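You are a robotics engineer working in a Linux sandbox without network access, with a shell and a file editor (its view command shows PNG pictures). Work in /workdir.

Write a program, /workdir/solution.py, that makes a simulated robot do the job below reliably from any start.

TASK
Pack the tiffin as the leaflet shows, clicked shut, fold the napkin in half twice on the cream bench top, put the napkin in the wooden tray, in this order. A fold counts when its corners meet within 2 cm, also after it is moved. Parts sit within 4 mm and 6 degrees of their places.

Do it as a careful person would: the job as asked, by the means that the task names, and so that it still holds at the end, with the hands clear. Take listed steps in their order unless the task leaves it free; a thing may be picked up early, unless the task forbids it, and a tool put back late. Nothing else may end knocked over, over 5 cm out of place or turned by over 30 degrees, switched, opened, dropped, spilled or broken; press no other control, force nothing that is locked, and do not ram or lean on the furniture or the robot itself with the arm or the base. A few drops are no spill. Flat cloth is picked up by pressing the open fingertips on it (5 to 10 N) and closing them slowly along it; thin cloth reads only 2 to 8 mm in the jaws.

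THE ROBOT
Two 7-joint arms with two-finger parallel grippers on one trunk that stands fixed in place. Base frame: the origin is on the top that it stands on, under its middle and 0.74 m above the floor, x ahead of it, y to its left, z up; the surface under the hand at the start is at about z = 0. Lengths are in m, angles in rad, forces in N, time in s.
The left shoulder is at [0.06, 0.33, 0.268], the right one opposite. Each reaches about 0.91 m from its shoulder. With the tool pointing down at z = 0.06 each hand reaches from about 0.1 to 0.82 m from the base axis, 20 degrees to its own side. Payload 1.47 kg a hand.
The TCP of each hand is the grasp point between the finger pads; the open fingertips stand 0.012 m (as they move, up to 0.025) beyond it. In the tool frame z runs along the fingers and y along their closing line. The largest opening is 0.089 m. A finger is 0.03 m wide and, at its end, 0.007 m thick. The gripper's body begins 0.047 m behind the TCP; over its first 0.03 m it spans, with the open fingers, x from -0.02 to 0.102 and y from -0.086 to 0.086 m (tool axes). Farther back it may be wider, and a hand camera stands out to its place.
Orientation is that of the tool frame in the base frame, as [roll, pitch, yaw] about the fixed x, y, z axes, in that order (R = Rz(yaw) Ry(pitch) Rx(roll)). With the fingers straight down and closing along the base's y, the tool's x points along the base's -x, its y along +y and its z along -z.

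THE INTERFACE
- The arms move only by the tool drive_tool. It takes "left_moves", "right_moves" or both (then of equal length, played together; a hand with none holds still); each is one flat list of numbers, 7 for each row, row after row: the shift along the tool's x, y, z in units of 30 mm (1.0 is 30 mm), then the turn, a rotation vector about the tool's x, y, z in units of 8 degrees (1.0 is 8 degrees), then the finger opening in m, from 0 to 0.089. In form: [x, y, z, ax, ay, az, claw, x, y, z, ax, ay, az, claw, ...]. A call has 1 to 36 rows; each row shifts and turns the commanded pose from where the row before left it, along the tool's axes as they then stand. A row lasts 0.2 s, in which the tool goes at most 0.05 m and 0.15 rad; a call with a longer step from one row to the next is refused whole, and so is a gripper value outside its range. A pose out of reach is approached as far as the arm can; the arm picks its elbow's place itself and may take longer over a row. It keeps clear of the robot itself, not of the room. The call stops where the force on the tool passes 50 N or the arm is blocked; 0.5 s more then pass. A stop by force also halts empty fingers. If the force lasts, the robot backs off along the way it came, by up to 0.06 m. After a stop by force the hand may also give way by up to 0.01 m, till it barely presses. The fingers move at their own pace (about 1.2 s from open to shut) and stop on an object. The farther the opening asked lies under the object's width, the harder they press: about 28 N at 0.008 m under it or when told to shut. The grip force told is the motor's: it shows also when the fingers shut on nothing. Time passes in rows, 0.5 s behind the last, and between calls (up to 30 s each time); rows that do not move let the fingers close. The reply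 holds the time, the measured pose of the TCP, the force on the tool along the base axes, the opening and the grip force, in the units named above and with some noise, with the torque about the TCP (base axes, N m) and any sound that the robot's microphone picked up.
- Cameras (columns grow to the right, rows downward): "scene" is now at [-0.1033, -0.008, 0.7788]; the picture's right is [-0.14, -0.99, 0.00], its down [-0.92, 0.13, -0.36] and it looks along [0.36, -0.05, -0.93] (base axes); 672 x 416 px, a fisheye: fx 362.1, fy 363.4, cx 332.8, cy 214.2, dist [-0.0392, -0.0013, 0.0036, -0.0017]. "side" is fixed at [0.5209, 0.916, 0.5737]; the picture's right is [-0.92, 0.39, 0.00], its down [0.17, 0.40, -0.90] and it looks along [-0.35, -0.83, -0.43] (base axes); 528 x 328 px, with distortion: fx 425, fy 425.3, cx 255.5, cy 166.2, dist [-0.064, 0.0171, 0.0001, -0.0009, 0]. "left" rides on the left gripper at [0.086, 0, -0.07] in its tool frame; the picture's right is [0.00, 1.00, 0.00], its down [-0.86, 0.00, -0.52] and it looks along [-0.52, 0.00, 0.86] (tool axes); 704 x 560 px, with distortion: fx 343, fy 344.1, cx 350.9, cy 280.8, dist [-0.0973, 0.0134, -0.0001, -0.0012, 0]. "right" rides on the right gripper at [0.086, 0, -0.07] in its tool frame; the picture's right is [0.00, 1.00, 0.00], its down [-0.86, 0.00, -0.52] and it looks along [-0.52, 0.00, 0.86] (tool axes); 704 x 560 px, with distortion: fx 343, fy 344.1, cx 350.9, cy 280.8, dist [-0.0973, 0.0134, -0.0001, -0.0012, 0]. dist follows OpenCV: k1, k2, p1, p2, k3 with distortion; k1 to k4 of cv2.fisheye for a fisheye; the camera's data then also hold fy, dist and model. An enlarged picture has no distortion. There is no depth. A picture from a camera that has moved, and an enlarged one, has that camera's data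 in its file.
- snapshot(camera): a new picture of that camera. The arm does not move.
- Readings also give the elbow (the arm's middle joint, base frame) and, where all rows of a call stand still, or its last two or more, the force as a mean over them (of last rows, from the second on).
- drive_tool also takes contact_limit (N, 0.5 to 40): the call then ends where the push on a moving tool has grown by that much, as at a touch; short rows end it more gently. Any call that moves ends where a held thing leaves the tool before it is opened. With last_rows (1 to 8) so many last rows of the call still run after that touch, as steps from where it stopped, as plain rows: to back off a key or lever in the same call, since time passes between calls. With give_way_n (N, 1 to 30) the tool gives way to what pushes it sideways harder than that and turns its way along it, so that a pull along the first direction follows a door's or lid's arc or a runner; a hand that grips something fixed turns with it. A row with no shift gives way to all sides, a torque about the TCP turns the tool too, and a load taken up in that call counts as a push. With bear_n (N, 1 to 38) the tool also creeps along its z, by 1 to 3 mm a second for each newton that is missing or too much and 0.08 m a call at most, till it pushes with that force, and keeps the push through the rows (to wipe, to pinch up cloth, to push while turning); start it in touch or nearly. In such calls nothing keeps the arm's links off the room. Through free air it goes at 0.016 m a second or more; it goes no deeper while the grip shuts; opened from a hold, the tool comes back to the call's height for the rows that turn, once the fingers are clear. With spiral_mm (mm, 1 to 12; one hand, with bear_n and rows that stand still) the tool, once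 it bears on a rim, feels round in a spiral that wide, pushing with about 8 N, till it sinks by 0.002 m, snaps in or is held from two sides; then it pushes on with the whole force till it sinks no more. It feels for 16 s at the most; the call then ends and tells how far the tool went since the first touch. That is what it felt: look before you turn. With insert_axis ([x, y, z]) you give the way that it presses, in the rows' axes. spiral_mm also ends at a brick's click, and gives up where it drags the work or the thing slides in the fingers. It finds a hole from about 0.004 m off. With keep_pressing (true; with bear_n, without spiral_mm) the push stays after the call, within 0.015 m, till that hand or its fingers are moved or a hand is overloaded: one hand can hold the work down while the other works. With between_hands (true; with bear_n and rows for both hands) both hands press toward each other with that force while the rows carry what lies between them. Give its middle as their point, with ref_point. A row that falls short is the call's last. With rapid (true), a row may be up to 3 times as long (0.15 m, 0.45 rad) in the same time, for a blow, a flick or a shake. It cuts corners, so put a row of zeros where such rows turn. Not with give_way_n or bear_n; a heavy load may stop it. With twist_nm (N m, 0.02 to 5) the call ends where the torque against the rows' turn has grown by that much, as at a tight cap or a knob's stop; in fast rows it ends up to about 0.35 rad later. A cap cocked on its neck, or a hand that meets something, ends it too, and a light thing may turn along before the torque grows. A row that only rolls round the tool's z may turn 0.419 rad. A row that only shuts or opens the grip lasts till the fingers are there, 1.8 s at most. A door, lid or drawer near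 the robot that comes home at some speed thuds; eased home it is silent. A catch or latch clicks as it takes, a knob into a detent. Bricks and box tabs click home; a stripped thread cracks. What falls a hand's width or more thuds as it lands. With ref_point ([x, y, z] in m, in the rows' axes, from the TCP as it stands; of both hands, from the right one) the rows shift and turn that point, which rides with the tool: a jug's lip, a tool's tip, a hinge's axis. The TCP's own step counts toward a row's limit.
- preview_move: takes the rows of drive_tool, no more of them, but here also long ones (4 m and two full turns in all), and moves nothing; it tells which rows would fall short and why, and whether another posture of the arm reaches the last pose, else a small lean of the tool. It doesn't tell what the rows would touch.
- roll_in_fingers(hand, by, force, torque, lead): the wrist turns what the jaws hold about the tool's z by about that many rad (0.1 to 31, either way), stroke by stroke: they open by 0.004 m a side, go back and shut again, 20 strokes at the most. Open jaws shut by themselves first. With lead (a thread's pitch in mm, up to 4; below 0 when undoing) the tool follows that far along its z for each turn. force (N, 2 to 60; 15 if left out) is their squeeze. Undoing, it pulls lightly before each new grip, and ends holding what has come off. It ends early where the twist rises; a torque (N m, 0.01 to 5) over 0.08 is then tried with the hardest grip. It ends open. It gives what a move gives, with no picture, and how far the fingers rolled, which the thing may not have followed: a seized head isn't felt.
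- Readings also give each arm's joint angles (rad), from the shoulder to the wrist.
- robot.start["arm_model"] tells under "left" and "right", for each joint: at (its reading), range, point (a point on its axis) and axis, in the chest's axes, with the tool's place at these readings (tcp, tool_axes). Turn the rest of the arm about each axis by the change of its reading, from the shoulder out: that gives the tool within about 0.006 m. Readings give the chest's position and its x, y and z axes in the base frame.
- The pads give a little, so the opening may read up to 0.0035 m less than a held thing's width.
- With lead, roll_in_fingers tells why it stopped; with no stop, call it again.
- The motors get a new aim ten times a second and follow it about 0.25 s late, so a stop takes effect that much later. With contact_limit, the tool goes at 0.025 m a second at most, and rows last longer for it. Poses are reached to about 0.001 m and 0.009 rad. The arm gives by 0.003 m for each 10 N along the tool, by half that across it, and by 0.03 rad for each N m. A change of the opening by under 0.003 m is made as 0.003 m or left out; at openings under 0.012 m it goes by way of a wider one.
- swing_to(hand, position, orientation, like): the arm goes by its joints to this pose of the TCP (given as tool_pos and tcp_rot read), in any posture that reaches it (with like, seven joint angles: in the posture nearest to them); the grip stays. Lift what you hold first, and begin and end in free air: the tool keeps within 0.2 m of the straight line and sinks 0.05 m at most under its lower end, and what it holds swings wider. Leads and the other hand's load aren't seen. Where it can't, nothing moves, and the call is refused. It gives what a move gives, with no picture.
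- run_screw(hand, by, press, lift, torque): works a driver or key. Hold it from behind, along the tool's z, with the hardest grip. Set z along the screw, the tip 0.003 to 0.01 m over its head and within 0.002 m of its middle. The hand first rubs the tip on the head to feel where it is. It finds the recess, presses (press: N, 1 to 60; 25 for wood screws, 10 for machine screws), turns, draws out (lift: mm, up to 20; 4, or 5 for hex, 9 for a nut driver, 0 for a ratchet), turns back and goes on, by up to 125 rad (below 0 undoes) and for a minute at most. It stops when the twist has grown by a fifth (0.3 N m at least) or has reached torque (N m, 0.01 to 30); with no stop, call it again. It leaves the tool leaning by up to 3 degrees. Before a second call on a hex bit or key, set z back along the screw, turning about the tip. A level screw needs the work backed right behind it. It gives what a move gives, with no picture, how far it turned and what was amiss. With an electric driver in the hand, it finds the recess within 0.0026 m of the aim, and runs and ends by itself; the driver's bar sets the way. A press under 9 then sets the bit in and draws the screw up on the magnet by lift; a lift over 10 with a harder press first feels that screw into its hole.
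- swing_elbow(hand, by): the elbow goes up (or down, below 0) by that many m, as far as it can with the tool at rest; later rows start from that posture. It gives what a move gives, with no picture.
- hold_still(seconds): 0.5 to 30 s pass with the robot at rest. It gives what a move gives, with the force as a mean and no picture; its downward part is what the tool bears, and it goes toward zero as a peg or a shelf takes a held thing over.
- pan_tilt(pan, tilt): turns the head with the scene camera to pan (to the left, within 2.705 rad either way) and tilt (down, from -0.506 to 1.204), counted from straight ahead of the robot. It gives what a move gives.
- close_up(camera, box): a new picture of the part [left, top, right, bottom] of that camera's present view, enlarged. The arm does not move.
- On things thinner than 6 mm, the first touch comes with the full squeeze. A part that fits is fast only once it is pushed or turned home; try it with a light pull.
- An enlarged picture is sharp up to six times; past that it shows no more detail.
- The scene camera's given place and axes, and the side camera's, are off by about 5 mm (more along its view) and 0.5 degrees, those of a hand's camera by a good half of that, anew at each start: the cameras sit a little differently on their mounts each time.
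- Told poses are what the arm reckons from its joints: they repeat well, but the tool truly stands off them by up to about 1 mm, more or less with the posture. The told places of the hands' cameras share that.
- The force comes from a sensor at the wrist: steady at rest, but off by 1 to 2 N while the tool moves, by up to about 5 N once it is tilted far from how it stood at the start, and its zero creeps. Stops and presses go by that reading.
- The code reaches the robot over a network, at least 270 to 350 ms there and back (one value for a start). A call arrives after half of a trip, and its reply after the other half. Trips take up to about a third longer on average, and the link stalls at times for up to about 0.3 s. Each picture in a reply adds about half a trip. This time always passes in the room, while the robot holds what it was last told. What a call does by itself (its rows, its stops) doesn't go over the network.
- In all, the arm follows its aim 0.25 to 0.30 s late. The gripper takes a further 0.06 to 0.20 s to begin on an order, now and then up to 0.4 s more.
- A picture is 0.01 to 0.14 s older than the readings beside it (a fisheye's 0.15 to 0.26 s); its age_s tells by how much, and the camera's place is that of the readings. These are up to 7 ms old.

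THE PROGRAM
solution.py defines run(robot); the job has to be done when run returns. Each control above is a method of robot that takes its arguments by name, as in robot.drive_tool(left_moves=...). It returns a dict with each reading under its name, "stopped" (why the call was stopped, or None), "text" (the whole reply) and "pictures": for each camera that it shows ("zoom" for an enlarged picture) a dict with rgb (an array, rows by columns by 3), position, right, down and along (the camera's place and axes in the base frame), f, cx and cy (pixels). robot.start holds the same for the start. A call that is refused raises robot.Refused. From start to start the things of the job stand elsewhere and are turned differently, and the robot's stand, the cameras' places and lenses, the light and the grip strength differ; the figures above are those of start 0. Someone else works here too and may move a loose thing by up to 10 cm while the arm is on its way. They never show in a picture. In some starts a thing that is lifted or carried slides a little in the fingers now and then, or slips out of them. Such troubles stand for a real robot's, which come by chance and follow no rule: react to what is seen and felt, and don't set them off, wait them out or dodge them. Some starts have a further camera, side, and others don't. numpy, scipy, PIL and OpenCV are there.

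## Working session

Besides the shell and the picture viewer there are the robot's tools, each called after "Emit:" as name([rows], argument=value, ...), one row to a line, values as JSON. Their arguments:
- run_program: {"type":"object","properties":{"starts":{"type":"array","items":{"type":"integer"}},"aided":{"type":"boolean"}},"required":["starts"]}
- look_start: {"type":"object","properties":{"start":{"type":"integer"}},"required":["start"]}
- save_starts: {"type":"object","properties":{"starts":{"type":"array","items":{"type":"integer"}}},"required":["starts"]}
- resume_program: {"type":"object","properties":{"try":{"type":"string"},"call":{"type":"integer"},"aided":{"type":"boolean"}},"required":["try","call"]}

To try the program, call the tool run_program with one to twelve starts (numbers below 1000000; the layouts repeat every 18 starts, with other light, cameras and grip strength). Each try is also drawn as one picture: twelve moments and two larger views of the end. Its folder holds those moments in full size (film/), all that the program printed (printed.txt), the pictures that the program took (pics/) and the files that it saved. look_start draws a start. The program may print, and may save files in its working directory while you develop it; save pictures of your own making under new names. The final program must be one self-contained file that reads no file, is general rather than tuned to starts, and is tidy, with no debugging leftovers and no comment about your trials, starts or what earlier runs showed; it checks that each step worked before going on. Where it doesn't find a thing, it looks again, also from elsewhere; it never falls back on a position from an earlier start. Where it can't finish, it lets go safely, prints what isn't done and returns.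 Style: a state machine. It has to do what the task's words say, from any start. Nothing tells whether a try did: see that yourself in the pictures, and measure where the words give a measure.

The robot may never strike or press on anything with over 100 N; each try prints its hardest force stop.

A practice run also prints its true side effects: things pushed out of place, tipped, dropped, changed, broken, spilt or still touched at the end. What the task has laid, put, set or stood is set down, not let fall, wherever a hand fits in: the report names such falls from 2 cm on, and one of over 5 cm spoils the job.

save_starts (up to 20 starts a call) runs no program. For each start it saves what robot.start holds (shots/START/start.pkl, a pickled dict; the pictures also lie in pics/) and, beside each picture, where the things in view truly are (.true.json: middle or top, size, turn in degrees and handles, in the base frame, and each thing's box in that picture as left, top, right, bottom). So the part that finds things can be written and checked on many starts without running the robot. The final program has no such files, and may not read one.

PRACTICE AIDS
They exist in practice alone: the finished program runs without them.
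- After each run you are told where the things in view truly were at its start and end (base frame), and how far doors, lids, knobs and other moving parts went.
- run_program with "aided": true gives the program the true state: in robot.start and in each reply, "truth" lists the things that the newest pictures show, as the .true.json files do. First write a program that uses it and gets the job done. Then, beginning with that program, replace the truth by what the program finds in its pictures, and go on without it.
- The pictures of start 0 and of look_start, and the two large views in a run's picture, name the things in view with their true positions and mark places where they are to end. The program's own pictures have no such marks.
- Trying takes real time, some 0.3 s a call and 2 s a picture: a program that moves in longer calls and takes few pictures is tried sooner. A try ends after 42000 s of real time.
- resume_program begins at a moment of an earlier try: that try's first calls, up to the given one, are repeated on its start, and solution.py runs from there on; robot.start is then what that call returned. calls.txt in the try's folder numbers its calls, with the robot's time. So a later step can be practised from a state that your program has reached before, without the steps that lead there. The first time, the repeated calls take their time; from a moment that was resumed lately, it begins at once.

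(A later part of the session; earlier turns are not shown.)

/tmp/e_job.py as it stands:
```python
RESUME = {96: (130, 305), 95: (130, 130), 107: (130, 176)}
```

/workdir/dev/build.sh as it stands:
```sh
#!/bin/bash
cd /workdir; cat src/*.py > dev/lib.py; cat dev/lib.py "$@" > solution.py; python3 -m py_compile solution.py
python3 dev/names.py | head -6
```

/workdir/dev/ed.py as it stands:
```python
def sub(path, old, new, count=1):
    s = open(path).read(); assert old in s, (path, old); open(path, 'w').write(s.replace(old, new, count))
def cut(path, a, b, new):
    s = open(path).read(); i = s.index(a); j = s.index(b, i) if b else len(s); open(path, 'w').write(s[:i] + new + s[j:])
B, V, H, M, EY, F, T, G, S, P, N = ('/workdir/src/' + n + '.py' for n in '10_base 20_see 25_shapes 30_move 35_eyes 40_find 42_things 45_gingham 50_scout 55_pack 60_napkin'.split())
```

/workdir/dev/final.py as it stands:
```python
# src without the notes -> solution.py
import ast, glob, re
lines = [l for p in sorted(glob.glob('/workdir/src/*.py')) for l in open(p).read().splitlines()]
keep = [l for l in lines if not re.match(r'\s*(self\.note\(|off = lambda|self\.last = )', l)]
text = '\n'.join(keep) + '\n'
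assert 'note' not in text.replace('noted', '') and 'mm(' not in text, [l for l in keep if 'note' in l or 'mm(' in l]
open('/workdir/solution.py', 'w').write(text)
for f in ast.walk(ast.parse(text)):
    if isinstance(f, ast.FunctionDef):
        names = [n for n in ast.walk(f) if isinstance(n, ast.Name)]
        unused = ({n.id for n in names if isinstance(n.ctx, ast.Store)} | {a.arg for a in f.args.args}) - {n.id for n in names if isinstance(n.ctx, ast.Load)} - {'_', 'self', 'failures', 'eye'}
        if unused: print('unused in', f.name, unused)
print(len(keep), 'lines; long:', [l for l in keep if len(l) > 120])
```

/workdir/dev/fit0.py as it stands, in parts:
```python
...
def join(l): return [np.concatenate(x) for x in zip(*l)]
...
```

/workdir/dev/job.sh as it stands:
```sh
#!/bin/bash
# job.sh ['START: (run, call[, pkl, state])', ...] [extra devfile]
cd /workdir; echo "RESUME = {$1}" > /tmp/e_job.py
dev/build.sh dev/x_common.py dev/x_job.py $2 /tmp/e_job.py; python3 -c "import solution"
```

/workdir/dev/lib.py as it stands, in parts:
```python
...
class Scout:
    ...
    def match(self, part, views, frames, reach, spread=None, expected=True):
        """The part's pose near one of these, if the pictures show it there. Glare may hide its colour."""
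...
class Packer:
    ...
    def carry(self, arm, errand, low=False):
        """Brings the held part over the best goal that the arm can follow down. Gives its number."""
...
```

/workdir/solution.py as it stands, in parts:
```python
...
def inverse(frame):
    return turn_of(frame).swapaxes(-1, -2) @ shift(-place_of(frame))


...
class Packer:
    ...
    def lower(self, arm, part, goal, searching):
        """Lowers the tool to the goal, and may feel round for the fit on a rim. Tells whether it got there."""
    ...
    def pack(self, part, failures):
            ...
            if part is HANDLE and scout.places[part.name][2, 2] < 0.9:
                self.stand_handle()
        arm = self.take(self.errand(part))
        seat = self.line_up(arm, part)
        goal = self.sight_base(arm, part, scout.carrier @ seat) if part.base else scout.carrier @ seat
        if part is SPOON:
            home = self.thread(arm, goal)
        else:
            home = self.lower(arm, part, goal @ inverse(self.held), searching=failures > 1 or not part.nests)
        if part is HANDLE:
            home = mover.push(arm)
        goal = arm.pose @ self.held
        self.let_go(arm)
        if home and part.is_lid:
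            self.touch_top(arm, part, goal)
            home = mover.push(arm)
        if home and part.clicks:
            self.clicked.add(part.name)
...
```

```bash
cd /workdir; head -24 runs/131_start96/log.txt | cut -c1-130; dev/job.sh "95: (130, 127)"; cat > dev/t81.py <<'EOF'
# end-state check from a run's reply text pasted in a file, or from log 'seat' lines
import sys,re,glob
for r in sorted(glob.glob(f'runs/{sys.argv[1]}_*')):
    out=[]
    for l in open(r+'/log.txt'):
        m=re.match(r'\d+ seat (.*?) (\[.*?\]|None) .* true (\[.*?\]) (\d+)',l)
        if m: out.append(m.group(3).replace(' ','').rsplit(',',1)[0]+']')
    print(r[-8:],' '.join(out))
EOF
python3 dev/t81.py 130; grep -h "borne" runs/130*/log.txt | cut -c1-90; grep -h "swept" runs/13[01]*/log.txt
```

```text
605 STATE pack call 310
617 refit board [0, 0, 0] 0.9
617 find handle [-1, 0, -4] (0.68, 1.0)
617 SETBACK pack the hands find no way to move the handle
617 STATE make_room call 317
617 draw left [-81, -90, 0] 0 16
624 check ([1, -1], -0.1) 0.66
631 grip 0.0101
643 carrier 0.58
647 carrier 0.68
647 STATE pack call 329
663 refit board [0, 0, 0] 0.89
663 find handle [-1, -1, -5] (0.69, 1.0)
663 plan left 12 [ 1.  -0.2 -0.   2.7  0.   0.7  1.2]
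668 confirm handle [-2, 0, -6] (0.89, 1.0)
671 confirm handle [-3, 0, -5] (0.87, 1.0)
677 grip 0.0097 [-0.3 -0.2  1. ] [-0.6  0.7  3.4]
679 carry True 17
679 skim 35 [30, 60, 90, 120, 120, 130, 143, 143]
684 check ([0, -1], -0.6) 0.57
684 held [1.8 0.3 0.9] [-0.   0.7  0.1] 0.84
689 hover [-0.1  0.3 13.7]
692 touch [-0.6 -0.1  1.1] [-0.4 -0.7  0.3] 
693 push 6 [-0.6 -1.7  3. ] [ 0.1  0.1 -0.3] 
start101 [1,-2] [2,1] [1,1] [0,0] [2,-2] [1,0] [0,-1] [0,-1] [0,0] [-5,-1]
start103 [0,1] [-1,0] [0,0] [-1,1] [-1,0] [-1,1] [-2,1] [0,0] [0,0] [-5,-2]
start107 [0,-1] [-1,1] [-1,0] [0,0] [-2,2]
_start90 [2,0] [2,0] [3,-1] [0,-2] [2,-1] [2,-2] [2,-1] [1,-2] [0,-1] [-5,1]
_start91 [0,0] [0,0] [1,1] [0,0] [0,3] [1,1] [1,2] [0,0] [0,0] [-5,-1]
_start92 [1,1] [1,0] [1,1] [1,-1] [2,2] [1,-1] [1,2] [0,0] [1,0] [-5,-1]
_start93 [2,0] [1,1] [3,0] [1,0] [2,1] [1,0] [3,0] [0,-1] [0,0] [-4,-2]
_start94 [1,1] [1,0] [0,-1] [0,0] [0,-3] [-1,1] [-1,0] [-1,0] [0,-1] [-5,-1]
_start95 [-1,1] [0,0] [1,1]
_start96 [0,-1] [0,-3] [0,-1] [0,-1] [-2,-2] [0,-1] [-1,-1] [0,0]
_start97 [-1,0] [-1,-1] [1,-2] [1,-1] [0,-4] [1,-1] [0,-3] [1,-1] [1,-1] [-5,1]
_start99 [0,1] [0,2] [-1,1] [1,0] [0,1] [1,1] [0,2] [-1,0] [0,-1] [-5,-2]
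347 borne {} [-0.1 -0.7  2.7] [-0.7  0.1  2.9] 
358 borne {'spiral_mm': 3} [-0.8 -3.7  2.9] [0.1 0.3 0.3] 
376 borne {'spiral_mm': 6} [-11.8  -6.7   3.1] [ 5.7 -4.5  5.1] 
403 borne {} [ 0.7 -0.   5.3] [ 0.1 -0.1  3.2] 
421 borne {'spiral_mm': 3} [ 0.1  0.5 -0.7] [-0.2 -0.9  5.1] 
663 borne {} [0.7 0.3 8.5] [-1.1 -0.2  4.8] heard: snap
668 borne {'spiral_mm': 3} [ 1.  -2.1  1.4] [ 0.1 -0.7  0.7] heard: snap
670 borne {} [ 0.8  0.  11.4] [0.4 0.4 3.9] heard: snap
674 borne {'spiral_mm': 3} [-2.   1.6  3.1] [-0.6  0.4  0.4] heard: snap
692 borne {'spiral_mm': 6} [-4.6  2.1  2.5] [ 6.2 -2.3  4.3] heard: snap
684 swept [ 0.6  0.6 25.8] [-3.4 -2.2  1.1]
769 swept [ 0.8  0.  26.6] [-2.5 -3.3  1.8]
717 swept [ 1.7  0.7 27.7] [-3.4  2.5  3.9]
663 swept [ 1.7 -0.4 27.5] [-0.2 -3.5  1.2]
716 swept [ 1.3  0.1 24.3] [-0.4 -3.1  0.9]
735 swept [-0.3 -2.  14.3] [-5.6 -6.   1.8]
778 swept [ 1.7 -1.9 26.3] [ 1.1 -8.8  2. ]
747 swept [ 0.9  1.9 30.6] [-3.   0.1  0.5]
769 swept [ 1.5 -0.7 26.1] [-0.3 -3.6  2.1]
769 swept [ 1.1  1.3 24.4] [-1.8  3.2  1. ]
```

Emit:
resume_program(try="130_start95", call=127, aided=true)

```text
start 95: the program ran to its end; ended at 1128 s after 415 calls; force stops 0; side effects: none; picture: runs/132_start95/film.png
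truly, at the start (base frame, m): tiffin carrier middle [0.271, 0.188, 0.077], turned -104.0 degrees; yellow tin middle [0.459, 0.515, 0.029], turned -94.0 degrees; green tin middle [0.451, 0.395, 0.029], turned -94.0 degrees; red tin middle [0.343, 0.523, 0.029], turned -94.0 degrees; pickle pot middle [0.255, 0.566, 0.022], turned -94.0 degrees; steel cover middle [0.334, 0.403, 0.022], turned -94.0 degrees; tiffin spoon middle [0.204, 0.568, 0.066], turned -94.0 degrees; salt pot middle [0.251, 0.502, 0.027], turned -94.0 degrees; pickle lid middle [0.246, 0.44, 0.016], turned 86.0 degrees; carrying handle middle [0.153, 0.507, 0.014], turned 143.0 degrees; salt lid middle [0.242, 0.372, 0.016], turned 86.0 degrees; napkin middle [0.356, 0.021, 0.014], its own corners [[0.338, -0.031, 0.001], [0.256, 0.022, 0.03], [0.314, 0.165, 0.01], [0.506, -0.016, 0.003]], 42% lying open; cream bench top top [0.332, 0.125, 0.0], turned 90.0 degrees; napkin tray top [0.326, -0.224, 0.005], turned -88.0 degrees; leaflet middle [0.615, 0.078, 0.133], turned -91.0 degrees; red tape gun middle [0.241, 0.939, 0.029], turned 10.0 degrees
truly, at the end (base frame, m): tiffin carrier middle [0.402, 0.522, 0.086], turned 176.0 degrees; yellow tin middle [0.412, 0.498, 0.034], turned -176.0 degrees; green tin middle [0.412, 0.498, 0.07], turned -175.0 degrees; red tin middle [0.412, 0.498, 0.106], turned -175.0 degrees; pickle pot middle [0.412, 0.5, 0.102], turned 127.0 degrees; steel cover middle [0.412, 0.499, 0.135], turned 126.0 degrees; tiffin spoon middle [0.342, 0.504, 0.066], turned -94.0 degrees; salt pot middle [0.417, 0.577, 0.031], turned 111.0 degrees; pickle lid middle [0.412, 0.5, 0.112], turned -69.0 degrees; carrying handle middle [0.411, 0.5, 0.173], turned -4.0 degrees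; salt lid middle [0.417, 0.577, 0.046], turned 173.0 degrees; napkin middle [0.331, -0.217, 0.008], its own corners [[0.272, -0.145, 0.018], [0.264, -0.139, 0.006], [0.262, -0.137, 0.007], [0.266, -0.136, 0.012]], 26% lying open; cream bench top top [0.332, 0.125, 0.0], turned 90.0 degrees; napkin tray top [0.326, -0.224, 0.005], turned -88.0 degrees
pack: the hands find no way to move the salt pot
Done.
```

```bash
cd /workdir && cat > /tmp/e5.py <<'EOF'
from ed import *
sub(P, """            home = self.lower(arm, part, goal @ inverse(self.held), searching=failures > 1 or not part.nests)
""", """            searching = failures > 1 if part.nests else part.name != 'pickle pot'
            home = self.lower(arm, part, goal @ inverse(self.held), searching)
""")
EOF
PYTHONPATH=dev python3 /tmp/e5.py
python3 dev/final.py; python3 dev/names.py u; cp solution.py dev/final_133.py
```

```text
2688 lines; long: []
unused: []
```

Emit:
run_program(starts=[108,110,113,116,118,120,122,123,124,125,127,133])

```text
start 108: the program ran to its end; ended at 1120 s after 516 calls; force stops 0; side effects: none; picture: runs/133_start108/film.png
truly, at the start (base frame, m): tiffin carrier middle [0.337, -0.1, 0.077], turned -47.0 degrees; yellow tin middle [0.459, 0.267, 0.029], turned -85.0 degrees; green tin middle [0.467, 0.115, 0.029], turned -90.0 degrees; red tin middle [0.35, 0.235, 0.029], turned -90.0 degrees; pickle pot middle [0.26, 0.272, 0.022], turned -90.0 degrees; steel cover middle [0.35, 0.115, 0.022], turned -90.0 degrees; tiffin spoon middle [0.209, 0.27, 0.066], turned -90.0 degrees; salt pot middle [0.26, 0.208, 0.027], turned -90.0 degrees; pickle lid middle [0.26, 0.145, 0.016], turned 90.0 degrees; carrying handle middle [0.113, 0.155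, 0.007], turned -118.0 degrees; salt lid middle [0.26, 0.077, 0.016], turned 90.0 degrees; napkin middle [0.356, -0.279, 0.014], its own corners [[0.338, -0.331, 0.001], [0.257, -0.278, 0.03], [0.316, -0.133, 0.001], [0.498, -0.3, 0.0]], 40% lying open; cream bench top top [0.332, -0.175, 0.0], turned 90.0 degrees; napkin tray top [0.311, -0.555, 0.005], turned -101.0 degrees; leaflet middle [0.589, -0.278, 0.133], turned -95.0 degrees; yellow chopping board middle [0.352, 0.175, 0.023], turned -90.0 degrees
truly, at the end (base frame, m): tiffin carrier middle [0.412, 0.236, 0.086], turned -179.0 degrees; yellow tin middle [0.421, 0.216, 0.034], turned 140.0 degrees; green tin middle [0.421, 0.215, 0.07], turned 137.0 degrees; red tin middle [0.422, 0.214, 0.106], turned 136.0 degrees; pickle pot middle [0.422, 0.214, 0.102], turned 135.0 degrees; steel cover middle [0.422, 0.215, 0.135], turned 136.0 degrees; tiffin spoon middle [0.353, 0.213, 0.066], turned -89.0 degrees; salt pot middle [0.421, 0.293, 0.031], turned 121.0 degrees; pickle lid middle [0.422, 0.214, 0.112], turned -44.0 degrees; carrying handle middle [0.423, 0.215, 0.173], turned 1.0 degrees; salt lid middle [0.421, 0.293, 0.046], turned -44.0 degrees; napkin middle [0.309, -0.553, 0.007], its own corners [[0.248, -0.475, 0.013], [0.25, -0.47, 0.006], [0.25, -0.466, 0.007], [0.252, -0.468, 0.011]], 26% lying open; cream bench top top [0.332, -0.175, 0.0], turned 90.0 degrees; napkin tray top [0.311, -0.555, 0.005], turned -101.0 degrees
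pack: the fingers met something on the way to the handle
Done.

start 110: the program ran to its end; ended at 1148 s after 522 calls; force stops 0; side effects: none; picture: runs/133_start110/film.png
truly, at the start (base frame, m): tiffin carrier middle [0.328, 0.181, 0.077], turned -31.0 degrees; yellow tin middle [0.467, 0.535, 0.029], turned -90.0 degrees; green tin middle [0.467, 0.415, 0.029], turned -90.0 degrees; red tin middle [0.35, 0.535, 0.029], turned -90.0 degrees; pickle pot middle [0.26, 0.572, 0.022], turned -90.0 degrees; steel cover middle [0.35, 0.415, 0.022], turned -90.0 degrees; tiffin spoon middle [0.209, 0.57, 0.066], turned -90.0 degrees; salt pot middle [0.26, 0.508, 0.027], turned -90.0 degrees; pickle lid middle [0.26, 0.445, 0.016], turned 90.0 degrees; carrying handle middle [0.17, 0.498, 0.015], turned 160.0 degrees; salt lid middle [0.26, 0.377, 0.016], turned 90.0 degrees; napkin middle [0.355, 0.018, 0.015], its own corners [[0.338, -0.031, 0.001], [0.257, 0.022, 0.03], [0.317, 0.166, 0.009], [0.483, -0.006, 0.001]], 41% lying open; cream bench top top [0.332, 0.125, 0.0], turned 90.0 degrees; napkin tray top [0.319, -0.227, 0.005], turned -88.0 degrees; leaflet middle [0.598, 0.008, 0.133], turned -87.0 degrees; wooden tray middle [0.319, -0.227, 0.011], turned -88.0 degrees
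truly, at the end (base frame, m): tiffin carrier middle [0.412, 0.537, 0.086], turned -180.0 degrees; yellow tin middle [0.423, 0.515, 0.034], turned 120.0 degrees; green tin middle [0.424, 0.515, 0.07], turned -74.0 degrees; red tin middle [0.423, 0.515, 0.106], turned 120.0 degrees; pickle pot middle [0.422, 0.515, 0.103], turned 121.0 degrees; steel cover middle [0.423, 0.516, 0.135], turned 120.0 degrees; tiffin spoon middle [0.354, 0.516, 0.066], turned -90.0 degrees; salt pot middle [0.422, 0.595, 0.031], turned 105.0 degrees; pickle lid middle [0.422, 0.515, 0.112], turned -60.0 degrees; carrying handle middle [0.423, 0.515, 0.173], turned 0.0 degrees; salt lid middle [0.422, 0.595, 0.046], turned -105.0 degrees; napkin middle [0.318, -0.226, 0.008], its own corners [[0.244, -0.163, 0.018], [0.243, -0.159, 0.006], [0.238, -0.158, 0.007], [0.243, -0.155, 0.01]], 26% lying open; cream bench top top [0.332, 0.125, 0.0], turned 90.0 degrees; napkin tray top [0.319, -0.227, 0.005], turned -88.0 degrees
Done.

start 113: the program ran to its end; ended at 2262 s after 818 calls; force stops 0; side effects: none; picture: runs/133_start113/film.png
truly, at the start (base frame, m): tiffin carrier middle [0.271, 0.188, 0.077], turned -104.0 degrees; yellow tin middle [0.459, 0.515, 0.029], turned -94.0 degrees; green tin middle [0.451, 0.395, 0.029], turned -94.0 degrees; red tin middle [0.343, 0.523, 0.029], turned -94.0 degrees; pickle pot middle [0.256, 0.566, 0.022], turned -94.0 degrees; steel cover middle [0.334, 0.403, 0.022], turned -94.0 degrees; tiffin spoon middle [0.205, 0.568, 0.066], turned -94.0 degrees; salt pot middle [0.251, 0.502, 0.027], turned -94.0 degrees; pickle lid middle [0.247, 0.439, 0.016], turned 86.0 degrees; carrying handle middle [0.153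, 0.507, 0.014], turned 143.0 degrees; salt lid middle [0.242, 0.372, 0.016], turned 86.0 degrees; napkin middle [0.356, 0.02, 0.014], its own corners [[0.338, -0.031, 0.001], [0.256, 0.022, 0.03], [0.314, 0.165, 0.01], [0.506, -0.016, 0.003]], 42% lying open; cream bench top top [0.332, 0.125, 0.0], turned 90.0 degrees; napkin tray top [0.326, -0.224, 0.005], turned -88.0 degrees; leaflet middle [0.615, 0.078, 0.133], turned -91.0 degrees; wooden tray middle [0.326, -0.224, 0.011], turned -88.0 degrees
truly, at the end (base frame, m): tiffin carrier middle [0.401, 0.519, 0.086], turned 176.0 degrees; yellow tin middle [0.41, 0.497, 0.034], turned -161.0 degrees; green tin middle [0.411, 0.496, 0.07], turned -142.0 degrees; red tin middle [0.412, 0.497, 0.106], turned -144.0 degrees; pickle pot middle [0.412, 0.496, 0.103], turned -143.0 degrees; steel cover middle [0.411, 0.496, 0.135], turned -143.0 degrees; tiffin spoon middle [0.341, 0.502, 0.066], turned -93.0 degrees; salt pot middle [0.417, 0.574, 0.031], turned -128.0 degrees; pickle lid middle [0.412, 0.496, 0.112], turned -52.0 degrees; carrying handle middle [0.411, 0.497, 0.173], turned -4.0 degrees; salt lid middle [0.417, 0.574, 0.046], turned -8.0 degrees; napkin middle [0.312, 0.004, 0.007], its own corners [[0.303, 0.002, 0.001], [0.428, -0.086, 0.002], [0.283, 0.156, 0.001], [0.152, -0.027, 0.003]], 44% lying open; cream bench top top [0.332, 0.125, 0.0], turned 90.0 degrees; napkin tray top [0.326, -0.224, 0.005], turned -88.0 degrees
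pack: the yellow tin is no longer where it was
pack: the salt pot does not sit in its place
pack: the handle is no longer where it was
check_second_fold: the corners of the second fold do not meet
first_fold: the fingers closed on no cloth
first_fold: the fingers closed on no cloth
first_fold: the napkin does not come to lie flat
first_fold: the napkin does not come to lie flat
first_fold: the napkin does not come to lie flat
first_fold: the napkin does not come to lie flat
first_fold: the napkin does not come to lie flat
first_fold: the napkin does not come to lie flat
first_fold: the napkin does not come to lie flat
Not done: folding the napkin, putting the napkin in the tray

start 116: the program ran to its end; ended at 1230 s after 569 calls; force stops 0; side effects: none; picture: runs/133_start116/film.png
truly, at the start (base frame, m): tiffin carrier middle [0.312, 0.247, 0.077], turned 177.0 degrees; yellow tin middle [0.456, 0.579, 0.029], turned -6.0 degrees; green tin middle [0.467, 0.393, 0.029], turned -22.0 degrees; red tin middle [0.337, 0.558, 0.029], turned -2.0 degrees; pickle pot middle [0.251, 0.569, 0.022], turned -88.0 degrees; steel cover middle [0.346, 0.416, 0.022], turned -88.0 degrees; tiffin spoon middle [0.2, 0.566, 0.066], turned -88.0 degrees; salt pot middle [0.253, 0.506, 0.027], turned -88.0 degrees; pickle lid middle [0.255, 0.443, 0.016], turned 92.0 degrees; carrying handle middle [0.112, 0.441, 0.007], turned -34.0 degrees; salt lid middle [0.257, 0.375, 0.016], turned 92.0 degrees; napkin middle [0.356, 0.021, 0.014], its own corners [[0.338, -0.031, 0.001], [0.257, 0.022, 0.03], [0.315, 0.167, 0.001], [0.493, 0.004, 0.0]], 40% lying open; cream bench top top [0.332, 0.125, 0.0], turned 90.0 degrees; napkin tray top [0.315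, -0.224, 0.005], turned -90.0 degrees; leaflet middle [0.579, 0.043, 0.133], turned -85.0 degrees; wooden tray middle [0.315, -0.224, 0.011], turned -90.0 degrees
truly, at the end (base frame, m): tiffin carrier middle [0.399, 0.539, 0.086], turned -179.0 degrees; yellow tin middle [0.412, 0.518, 0.034], turned -4.0 degrees; green tin middle [0.413, 0.518, 0.07], turned -2.0 degrees; red tin middle [0.412, 0.518, 0.106], turned 2.0 degrees; pickle pot middle [0.411, 0.518, 0.103], turned -84.0 degrees; steel cover middle [0.412, 0.518, 0.135], turned -86.0 degrees; tiffin spoon middle [0.342, 0.517, 0.066], turned -89.0 degrees; salt pot middle [0.409, 0.596, 0.031], turned -86.0 degrees; pickle lid middle [0.411, 0.518, 0.112], turned 94.0 degrees; carrying handle middle [0.411, 0.517, 0.173], turned 2.0 degrees; salt lid middle [0.409, 0.596, 0.046], turned 93.0 degrees; napkin middle [0.315, -0.223, 0.008], its own corners [[0.24, -0.158, 0.017], [0.244, -0.152, 0.006], [0.24, -0.15, 0.007], [0.242, -0.153, 0.014]], 25% lying open; cream bench top top [0.332, 0.125, 0.0], turned 90.0 degrees; napkin tray top [0.315, -0.224, 0.005], turned -90.0 degrees
survey: the board is not to be seen
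survey: the board is not to be seen
survey: the board is not to be seen
pack: the yellow tin met something on its way down
pack: the red tin is no longer where it was
Done.

start 118: the program ran to its end; ended at 1102 s after 501 calls; force stops 0; side effects: none; picture: runs/133_start118/film.png
truly, at the start (base frame, m): tiffin carrier middle [0.357, 0.014, 0.077], turned -10.0 degrees; yellow tin middle [0.46, 0.382, 0.029], turned 92.0 degrees; green tin middle [0.449, 0.24, 0.029], turned 91.0 degrees; red tin middle [0.348, 0.334, 0.029], turned -89.0 degrees; pickle pot middle [0.258, 0.37, 0.022], turned -89.0 degrees; steel cover middle [0.349, 0.214, 0.022], turned -89.0 degrees; tiffin spoon middle [0.207, 0.368, 0.066], turned -89.0 degrees; salt pot middle [0.258, 0.306, 0.027], turned -89.0 degrees; pickle lid middle [0.259, 0.243, 0.016], turned 91.0 degrees; carrying handle middle [0.129, 0.197, 0.007], turned 31.0 degrees; salt lid middle [0.217, 0.157, 0.016], turned -63.0 degrees; napkin middle [0.356, -0.18, 0.014], its own corners [[0.338, -0.231, 0.001], [0.256, -0.178, 0.03], [0.312, -0.037, 0.012], [0.507, -0.213, 0.0]], 41% lying open; cream bench top top [0.332, -0.075, 0.0], turned 90.0 degrees; napkin tray top [0.308, -0.428, 0.005], turned -84.0 degrees; leaflet middle [0.599, -0.186, 0.133], turned -89.0 degrees; yellow chopping board middle [0.351, 0.274, 0.023], turned -89.0 degrees
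truly, at the end (base frame, m): tiffin carrier middle [0.41, 0.336, 0.086], turned -180.0 degrees; yellow tin middle [0.419, 0.315, 0.034], turned -58.0 degrees; green tin middle [0.418, 0.315, 0.07], turned -61.0 degrees; red tin middle [0.42, 0.315, 0.106], turned 120.0 degrees; pickle pot middle [0.419, 0.314, 0.103], turned 120.0 degrees; steel cover middle [0.42, 0.315, 0.135], turned 120.0 degrees; tiffin spoon middle [0.351, 0.313, 0.066], turned -90.0 degrees; salt pot middle [0.42, 0.393, 0.031], turned 60.0 degrees; pickle lid middle [0.419, 0.314, 0.112], turned -90.0 degrees; carrying handle middle [0.42, 0.315, 0.173], turned -180.0 degrees; salt lid middle [0.42, 0.393, 0.046], turned 147.0 degrees; napkin middle [0.3, -0.447, 0.008], its own corners [[0.213, -0.399, 0.015], [0.212, -0.395, 0.006], [0.21, -0.392, 0.007], [0.213, -0.392, 0.011]], 26% lying open; cream bench top top [0.332, -0.075, 0.0], turned 90.0 degrees; napkin tray top [0.308, -0.428, 0.005], turned -84.0 degrees
Done.

start 120: the program ran to its end; ended at 422 s after 184 calls; force stops 0; side effects: none; picture: runs/133_start120/film.png
truly, at the start (base frame, m): tiffin carrier middle [0.382, 0.0, 0.077], turned 0.0 degrees; yellow tin middle [0.467, 0.335, 0.029], turned -90.0 degrees; green tin middle [0.467, 0.215, 0.029], turned -90.0 degrees; red tin middle [0.35, 0.335, 0.029], turned -90.0 degrees; pickle pot middle [0.266, 0.383, 0.022], turned 99.0 degrees; steel cover middle [0.35, 0.215, 0.022], turned -90.0 degrees; tiffin spoon middle [0.209, 0.37, 0.066], turned -90.0 degrees; salt pot middle [0.24, 0.308, 0.027], turned -13.0 degrees; pickle lid middle [0.26, 0.245, 0.016], turned 90.0 degrees; carrying handle middle [0.142, 0.204, 0.011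], turned -7.0 degrees; salt lid middle [0.26, 0.177, 0.016], turned 90.0 degrees; napkin middle [0.356, -0.179, 0.014], its own corners [[0.338, -0.231, 0.001], [0.256, -0.178, 0.03], [0.315, -0.035, 0.001], [0.507, -0.215, 0.002]], 41% lying open; cream bench top top [0.332, -0.075, 0.0], turned 90.0 degrees; napkin tray top [0.326, -0.447, 0.005], turned -89.0 degrees; leaflet middle [0.593, -0.118, 0.133], turned -84.0 degrees; yellow chopping board middle [0.352, 0.275, 0.023], turned -90.0 degrees
truly, at the end (base frame, m): tiffin carrier middle [0.418, 0.027, 0.077], turned 35.0 degrees; yellow tin middle [0.449, 0.241, 0.069], turned -84.0 degrees; green tin middle [0.467, 0.215, 0.029], turned -90.0 degrees; red tin middle [0.35, 0.335, 0.029], turned -90.0 degrees; pickle pot middle [0.266, 0.383, 0.022], turned 99.0 degrees; steel cover middle [0.35, 0.215, 0.022], turned -90.0 degrees; tiffin spoon middle [0.209, 0.37, 0.066], turned -90.0 degrees; salt pot middle [0.24, 0.308, 0.027], turned -13.0 degrees; pickle lid middle [0.26, 0.245, 0.016], turned 90.0 degrees; carrying handle middle [0.142, 0.204, 0.011], turned -7.0 degrees; salt lid middle [0.26, 0.177, 0.016], turned 90.0 degrees; napkin middle [0.361, -0.179, 0.013], its own corners [[0.338, -0.231, 0.001], [0.257, -0.178, 0.03], [0.351, -0.025, 0.001], [0.509, -0.218, 0.003]], 41% lying open; cream bench top top [0.332, -0.075, 0.0], turned 90.0 degrees; napkin tray top [0.326, -0.447, 0.005], turned -89.0 degrees
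pack: it slipped out of the fingers
pack: the hands find no way to move the yellow tin
pack: the hands find no way to move the yellow tin
pack: the hands find no way to move the yellow tin
pack: the yellow tin is no longer where it was
pack: the hands find no way to move the yellow tin
pack: the yellow tin is no longer where it was
Not done: packing the tiffin, folding the napkin, putting the napkin in the tray

start 122: the program ran to its end; ended at 1366 s after 628 calls; force stops 0; side effects: none; picture: runs/133_start122/film.png
truly, at the start (base frame, m): tiffin carrier middle [0.315, 0.199, 0.077], turned -96.0 degrees; yellow tin middle [0.464, 0.562, 0.029], turned 66.0 degrees; green tin middle [0.46, 0.387, 0.029], turned 166.0 degrees; red tin middle [0.35, 0.535, 0.029], turned -90.0 degrees; pickle pot middle [0.26, 0.572, 0.022], turned -90.0 degrees; steel cover middle [0.35, 0.415, 0.022], turned -90.0 degrees; tiffin spoon middle [0.209, 0.57, 0.066], turned -90.0 degrees; salt pot middle [0.26, 0.508, 0.027], turned -90.0 degrees; pickle lid middle [0.26, 0.445, 0.016], turned 90.0 degrees; carrying handle middle [0.108, 0.533, 0.007], turned -109.0 degrees; salt lid middle [0.216, 0.36, 0.016], turned 80.0 degrees; napkin middle [0.356, 0.02, 0.015], its own corners [[0.337, -0.03, 0.001], [0.256, 0.022, 0.029], [0.32, 0.128, 0.048], [0.499, 0.001, 0.0]], 39% lying open; cream bench top top [0.332, 0.125, 0.0], turned 90.0 degrees; napkin tray top [0.308, -0.24, 0.005], turned -87.0 degrees; leaflet middle [0.591, 0.025, 0.133], turned -87.0 degrees; red tape gun middle [0.241, 0.939, 0.029], turned 10.0 degrees
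truly, at the end (base frame, m): tiffin carrier middle [0.41, 0.535, 0.086], turned 180.0 degrees; yellow tin middle [0.422, 0.513, 0.034], turned 20.0 degrees; green tin middle [0.422, 0.512, 0.07], turned 120.0 degrees; red tin middle [0.421, 0.512, 0.106], turned -138.0 degrees; pickle pot middle [0.422, 0.512, 0.102], turned -136.0 degrees; steel cover middle [0.421, 0.512, 0.135], turned -149.0 degrees; tiffin spoon middle [0.352, 0.515, 0.066], turned -90.0 degrees; salt pot middle [0.42, 0.591, 0.031], turned -105.0 degrees; pickle lid middle [0.422, 0.512, 0.112], turned 29.0 degrees; carrying handle middle [0.421, 0.514, 0.173], turned 0.0 degrees; salt lid middle [0.42, 0.591, 0.046], turned -11.0 degrees; napkin middle [0.304, -0.237, 0.008], its own corners [[0.229, -0.176, 0.01], [0.23, -0.17, 0.006], [0.227, -0.168, 0.007], [0.228, -0.166, 0.011]], 26% lying open; cream bench top top [0.332, 0.125, 0.0], turned 90.0 degrees; napkin tray top [0.308, -0.24, 0.005], turned -87.0 degrees
pack: the salt pot does not sit in its place
pack: the arm cannot bring the salt lid there
pack: the arm cannot bring the salt lid there
pack: it slipped out of the fingers
pack: it slipped out of the fingers
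pack: the fingers met something on the way to the handle
pack: it slipped out of the fingers
Done.

start 123: the program ran to its end; ended at 1230 s after 558 calls; force stops 0; side effects: none; picture: runs/133_start123/film.png
truly, at the start (base frame, m): tiffin carrier middle [0.364, 0.229, 0.077], turned 69.0 degrees; yellow tin middle [0.467, 0.535, 0.029], turned -90.0 degrees; green tin middle [0.467, 0.415, 0.029], turned -90.0 degrees; red tin middle [0.35, 0.535, 0.029], turned -90.0 degrees; pickle pot middle [0.26, 0.572, 0.022], turned -90.0 degrees; steel cover middle [0.35, 0.415, 0.022], turned -90.0 degrees; tiffin spoon middle [0.209, 0.57, 0.066], turned -90.0 degrees; salt pot middle [0.26, 0.508, 0.027], turned -90.0 degrees; pickle lid middle [0.247, 0.419, 0.016], turned 20.0 degrees; carrying handle middle [0.141, 0.475, 0.007], turned 103.0 degrees; salt lid middle [0.224, 0.358, 0.016], turned 88.0 degrees; napkin middle [0.356, 0.02, 0.014], its own corners [[0.338, -0.031, 0.001], [0.256, 0.02, 0.026], [0.322, 0.168, 0.001], [0.48, -0.002, 0.001]], 40% lying open; cream bench top top [0.332, 0.125, 0.0], turned 90.0 degrees; napkin tray top [0.313, -0.199, 0.005], turned -80.0 degrees; leaflet middle [0.58, 0.026, 0.133], turned -91.0 degrees; red tape gun middle [0.241, 0.939, 0.029], turned 10.0 degrees
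truly, at the end (base frame, m): tiffin carrier middle [0.413, 0.536, 0.086], turned 180.0 degrees; yellow tin middle [0.422, 0.516, 0.034], turned 31.0 degrees; green tin middle [0.423, 0.516, 0.07], turned 26.0 degrees; red tin middle [0.423, 0.515, 0.106], turned 28.0 degrees; pickle pot middle [0.422, 0.514, 0.103], turned 14.0 degrees; steel cover middle [0.423, 0.515, 0.135], turned 14.0 degrees; tiffin spoon middle [0.354, 0.516, 0.066], turned -90.0 degrees; salt pot middle [0.425, 0.593, 0.031], turned 14.0 degrees; pickle lid middle [0.422, 0.514, 0.112], turned 79.0 degrees; carrying handle middle [0.423, 0.514, 0.173], turned 179.0 degrees; salt lid middle [0.425, 0.593, 0.046], turned -168.0 degrees; napkin middle [0.309, -0.199, 0.009], its own corners [[0.225, -0.151, 0.017], [0.226, -0.144, 0.006], [0.221, -0.141, 0.007], [0.227, -0.141, 0.009]], 25% lying open; cream bench top top [0.332, 0.125, 0.0], turned 90.0 degrees; napkin tray top [0.313, -0.199, 0.005], turned -80.0 degrees
pack: the pickle pot is no longer where it was
pack: the spoon is no longer where it was
pack: the arm cannot bring the spoon there
Done.

start 124: the program ran to its end; ended at 1121 s after 521 calls; force stops 0; side effects: none; picture: runs/133_start124/film.png
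truly, at the start (base frame, m): tiffin carrier middle [0.352, 0.184, 0.077], turned -24.0 degrees; yellow tin middle [0.467, 0.535, 0.029], turned -90.0 degrees; green tin middle [0.467, 0.415, 0.029], turned -90.0 degrees; red tin middle [0.35, 0.535, 0.029], turned -90.0 degrees; pickle pot middle [0.276, 0.585, 0.022], turned 1.0 degrees; steel cover middle [0.35, 0.415, 0.022], turned -90.0 degrees; tiffin spoon middle [0.209, 0.57, 0.066], turned -90.0 degrees; salt pot middle [0.26, 0.508, 0.027], turned -90.0 degrees; pickle lid middle [0.225, 0.435, 0.016], turned -176.0 degrees; carrying handle middle [0.157, 0.537, 0.012], turned 72.0 degrees; salt lid middle [0.26, 0.377, 0.016], turned 90.0 degrees; napkin middle [0.355, 0.02, 0.015], its own corners [[0.338, -0.032, 0.001], [0.256, 0.022, 0.03], [0.313, 0.16, 0.013], [0.473, 0.014, 0.001]], 39% lying open; cream bench top top [0.332, 0.125, 0.0], turned 90.0 degrees; napkin tray top [0.32, -0.253, 0.005], turned -92.0 degrees; leaflet middle [0.578, 0.037, 0.133], turned -92.0 degrees; red tape gun middle [0.241, 0.939, 0.029], turned 10.0 degrees
truly, at the end (base frame, m): tiffin carrier middle [0.41, 0.537, 0.086], turned -179.0 degrees; yellow tin middle [0.421, 0.514, 0.034], turned 120.0 degrees; green tin middle [0.421, 0.515, 0.07], turned -119.0 degrees; red tin middle [0.42, 0.516, 0.106], turned 121.0 degrees; pickle pot middle [0.42, 0.517, 0.103], turned -148.0 degrees; steel cover middle [0.199, 0.264, 0.013], turned 52.0 degrees; tiffin spoon middle [0.352, 0.516, 0.066], turned -89.0 degrees; salt pot middle [0.421, 0.593, 0.031], turned 104.0 degrees; pickle lid middle [0.42, 0.517, 0.112], turned 64.0 degrees; carrying handle middle [0.421, 0.515, 0.173], turned 0.0 degrees; salt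 lid middle [0.421, 0.593, 0.046], turned -104.0 degrees; napkin middle [0.32, -0.26, 0.008], its own corners [[0.26, -0.187, 0.017], [0.259, -0.179, 0.006], [0.257, -0.177, 0.007], [0.26, -0.179, 0.013]], 26% lying open; cream bench top top [0.332, 0.125, 0.0], turned 90.0 degrees; napkin tray top [0.32, -0.253, 0.005], turned -92.0 degrees
pack: the red tin is no longer where it was
pack: it slipped out of the fingers
Done.

start 125: the program ran to its end; ended at 1297 s after 564 calls; force stops 0; side effects: none; picture: runs/133_start125/film.png
truly, at the start (base frame, m): tiffin carrier middle [0.309, 0.25, 0.077], turned -102.0 degrees; yellow tin middle [0.417, 0.585, 0.029], turned -90.0 degrees; green tin middle [0.417, 0.465, 0.029], turned -90.0 degrees; red tin middle [0.307, 0.613, 0.029], turned 103.0 degrees; pickle pot middle [0.21, 0.622, 0.022], turned -90.0 degrees; steel cover middle [0.307, 0.505, 0.022], turned -91.0 degrees; tiffin spoon middle [0.159, 0.62, 0.066], turned -90.0 degrees; salt pot middle [0.206, 0.509, 0.027], turned -4.0 degrees; pickle lid middle [0.295, 0.403, 0.016], turned 152.0 degrees; carrying handle middle [0.098, 0.454, 0.012], turned -44.0 degrees; salt lid middle [0.21, 0.427, 0.016], turned 90.0 degrees; napkin middle [0.306, 0.07, 0.015], its own corners [[0.288, 0.019, 0.001], [0.206, 0.072, 0.03], [0.262, 0.203, 0.031], [0.458, 0.036, 0.003]], 39% lying open; cream bench top top [0.282, 0.175, 0.0], turned 90.0 degrees; napkin tray top [0.264, -0.183, 0.005], turned -85.0 degrees; leaflet middle [0.555, 0.062, 0.133], turned -91.0 degrees; wooden tray middle [0.264, -0.183, 0.011], turned -85.0 degrees
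truly, at the end (base frame, m): tiffin carrier middle [0.363, 0.587, 0.086], turned 180.0 degrees; yellow tin middle [0.375, 0.564, 0.034], turned -152.0 degrees; green tin middle [0.374, 0.564, 0.07], turned -151.0 degrees; red tin middle [0.374, 0.565, 0.106], turned 42.0 degrees; pickle pot middle [0.374, 0.565, 0.103], turned -155.0 degrees; steel cover middle [0.374, 0.566, 0.135], turned -152.0 degrees; tiffin spoon middle [0.304, 0.567, 0.066], turned -90.0 degrees; salt pot middle [0.374, 0.643, 0.031], turned 54.0 degrees; pickle lid middle [0.374, 0.565, 0.112], turned 81.0 degrees; carrying handle middle [0.374, 0.566, 0.173], turned -1.0 degrees; salt lid middle [0.374, 0.643, 0.046], turned -31.0 degrees; napkin middle [0.264, -0.181, 0.008], its own corners [[0.184, -0.123, 0.017], [0.185, -0.12, 0.006], [0.18, -0.119, 0.007], [0.185, -0.119, 0.013]], 26% lying open; cream bench top top [0.282, 0.175, 0.0], turned 90.0 degrees; napkin tray top [0.264, -0.183, 0.005], turned -85.0 degrees
pack: it slipped out of the fingers
pack: the spoon is no longer where it was
Done.

start 127: the program ran to its end; ended at 1146 s after 506 calls; force stops 0; side effects: none; picture: runs/133_start127/film.png
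truly, at the start (base frame, m): tiffin carrier middle [0.271, 0.029, 0.077], turned -91.0 degrees; yellow tin middle [0.462, 0.327, 0.029], turned -92.0 degrees; green tin middle [0.457, 0.207, 0.029], turned -92.0 degrees; red tin middle [0.345, 0.332, 0.029], turned -92.0 degrees; pickle pot middle [0.256, 0.372, 0.022], turned -92.0 degrees; steel cover middle [0.336, 0.185, 0.022], turned 90.0 degrees; tiffin spoon middle [0.205, 0.372, 0.066], turned -92.0 degrees; salt pot middle [0.254, 0.308, 0.027], turned -92.0 degrees; pickle lid middle [0.251, 0.246, 0.016], turned 88.0 degrees; carrying handle middle [0.156, 0.197, 0.014], turned 128.0 degrees; salt lid middle [0.249, 0.178, 0.016], turned 88.0 degrees; napkin middle [0.356, -0.179, 0.014], its own corners [[0.338, -0.231, 0.001], [0.256, -0.178, 0.03], [0.315, -0.033, 0.001], [0.506, -0.215, 0.003]], 41% lying open; cream bench top top [0.332, -0.075, 0.0], turned 90.0 degrees; napkin tray top [0.317, -0.454, 0.005], turned -84.0 degrees; yellow chopping board middle [0.344, 0.272, 0.023], turned -92.0 degrees; leaflet middle [0.603, -0.175, 0.133], turned -87.0 degrees
truly, at the end (base frame, m): tiffin carrier middle [0.409, 0.331, 0.086], turned 178.0 degrees; yellow tin middle [0.419, 0.308, 0.034], turned 175.0 degrees; green tin middle [0.418, 0.308, 0.07], turned 175.0 degrees; red tin middle [0.419, 0.307, 0.106], turned 177.0 degrees; pickle pot middle [0.42, 0.306, 0.102], turned -155.0 degrees; steel cover middle [0.419, 0.307, 0.135], turned -2.0 degrees; tiffin spoon middle [0.349, 0.312, 0.067], turned -92.0 degrees; salt pot middle [0.422, 0.386, 0.031], turned 71.0 degrees; pickle lid middle [0.42, 0.306, 0.112], turned -5.0 degrees; carrying handle middle [0.419, 0.308, 0.173],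 turned -2.0 degrees; salt lid middle [0.422, 0.386, 0.046], turned -18.0 degrees; napkin middle [0.323, -0.455, 0.008], its own corners [[0.249, -0.389, 0.014], [0.246, -0.392, 0.006], [0.247, -0.387, 0.006], [0.249, -0.379, 0.011]], 26% lying open; cream bench top top [0.332, -0.075, 0.0], turned 90.0 degrees; napkin tray top [0.317, -0.454, 0.005], turned -84.0 degrees
park: it slipped out of the fingers
Done.

start 133: the program ran to its end; ended at 1074 s after 540 calls; force stops 0; side effects: none; picture: runs/133_start133/film.png
truly, at the start (base frame, m): tiffin carrier middle [0.37, 0.217, 0.077], turned 174.0 degrees; yellow tin middle [0.467, 0.535, 0.029], turned -90.0 degrees; green tin middle [0.466, 0.392, 0.029], turned 170.0 degrees; red tin middle [0.35, 0.535, 0.029], turned -90.0 degrees; pickle pot middle [0.26, 0.572, 0.022], turned -90.0 degrees; steel cover middle [0.35, 0.415, 0.022], turned -90.0 degrees; tiffin spoon middle [0.209, 0.57, 0.066], turned -90.0 degrees; salt pot middle [0.26, 0.508, 0.027], turned -90.0 degrees; pickle lid middle [0.26, 0.445, 0.016], turned 90.0 degrees; carrying handle middle [0.105, 0.463, 0.007], turned -61.0 degrees; salt lid middle [0.236, 0.345, 0.014], turned 68.0 degrees; napkin middle [0.356, 0.02, 0.014], its own corners [[0.338, -0.031, 0.001], [0.256, 0.022, 0.03], [0.316, 0.167, 0.002], [0.502, -0.007, 0.0]], 41% lying open; cream bench top top [0.332, 0.125, 0.0], turned 90.0 degrees; napkin tray top [0.332, -0.26, 0.005], turned -90.0 degrees; leaflet middle [0.598, 0.063, 0.133], turned -93.0 degrees; red tape gun middle [0.241, 0.939, 0.029], turned 10.0 degrees
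truly, at the end (base frame, m): tiffin carrier middle [0.407, 0.536, 0.086], turned -179.0 degrees; yellow tin middle [0.42, 0.513, 0.034], turned -88.0 degrees; green tin middle [0.42, 0.513, 0.07], turned 171.0 degrees; red tin middle [0.42, 0.513, 0.106], turned -92.0 degrees; pickle pot middle [0.421, 0.514, 0.102], turned -90.0 degrees; steel cover middle [0.419, 0.513, 0.135], turned -90.0 degrees; tiffin spoon middle [0.376, 0.452, 0.017], turned 20.0 degrees; salt pot middle [0.418, 0.592, 0.031], turned -90.0 degrees; pickle lid middle [0.421, 0.514, 0.112], turned 91.0 degrees; carrying handle middle [0.418, 0.515, 0.173], turned 0.0 degrees; salt lid middle [0.418, 0.592, 0.046], turned 147.0 degrees; napkin middle [0.356, 0.021, 0.014], its own corners [[0.338, -0.031, 0.001], [0.256, 0.022, 0.03], [0.313, 0.166, 0.001], [0.502, -0.007, 0.0]], 41% lying open; cream bench top top [0.332, 0.125, 0.0], turned 90.0 degrees; napkin tray top [0.332, -0.26, 0.005], turned -90.0 degrees
pack: the red tin is no longer where it was
pack: it slipped out of the fingers
pack: it slipped out of the fingers
pack: the spoon is not to be seen
pack: the spoon is not to be seen
pack: the spoon is not to be seen
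pack: the spoon is not to be seen
pack: the spoon is not to be seen
pack: the spoon is not to be seen
Not done: packing the tiffin, folding the napkin, putting the napkin in the tray
```

```bash
cd /workdir
ls runs/133_start133/pics | grep -v json | tail -52 | head -24 | tr '\n' ' '; echo; ls runs/133_start133/film; ls runs/130_start91/pics | grep -v json | head -32 | tr '\n' ' '
```

```text
485_zoom.png 487_zoom.png 489_zoom.png 491_zoom.png 493_zoom.png 494_zoom.png 496_zoom.png 498_zoom.png 500_zoom.png 503_zoom.png 505_zoom.png 507_zoom.png 510_zoom.png 512_zoom.png 514_zoom.png 515_zoom.png 517_zoom.png 519_zoom.png 521_zoom.png 524_zoom.png 526_zoom.png 528_zoom.png 530_zoom.png 533_zoom.png 
00_0s.png
01_54s.png
02_80s.png
03_126s.png
04_192s.png
05_273s.png
06_343s.png
07_473s.png
08_656s.png
09_853s.png
10_949s.png
11_1074s.png
000_left.png 000_right.png 000_scene.png 000_side.png 006_scene.png 007_left.png 008_right.png 011_zoom.png 013_zoom.png 018_zoom.png 022_zoom.png 024_zoom.png 027_zoom.png 031_zoom.png 034_zoom.png 036_zoom.png 040_zoom.png 043_left.png 045_left.png 048_left.png 052_zoom.png 054_zoom.png 064_zoom.png 065_zoom.png 076_zoom.png 077_zoom.png 081_zoom.png 083_zoom.png 092_zoom.png 093_zoom.png 102_zoom.png 103_zoom.png 
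```

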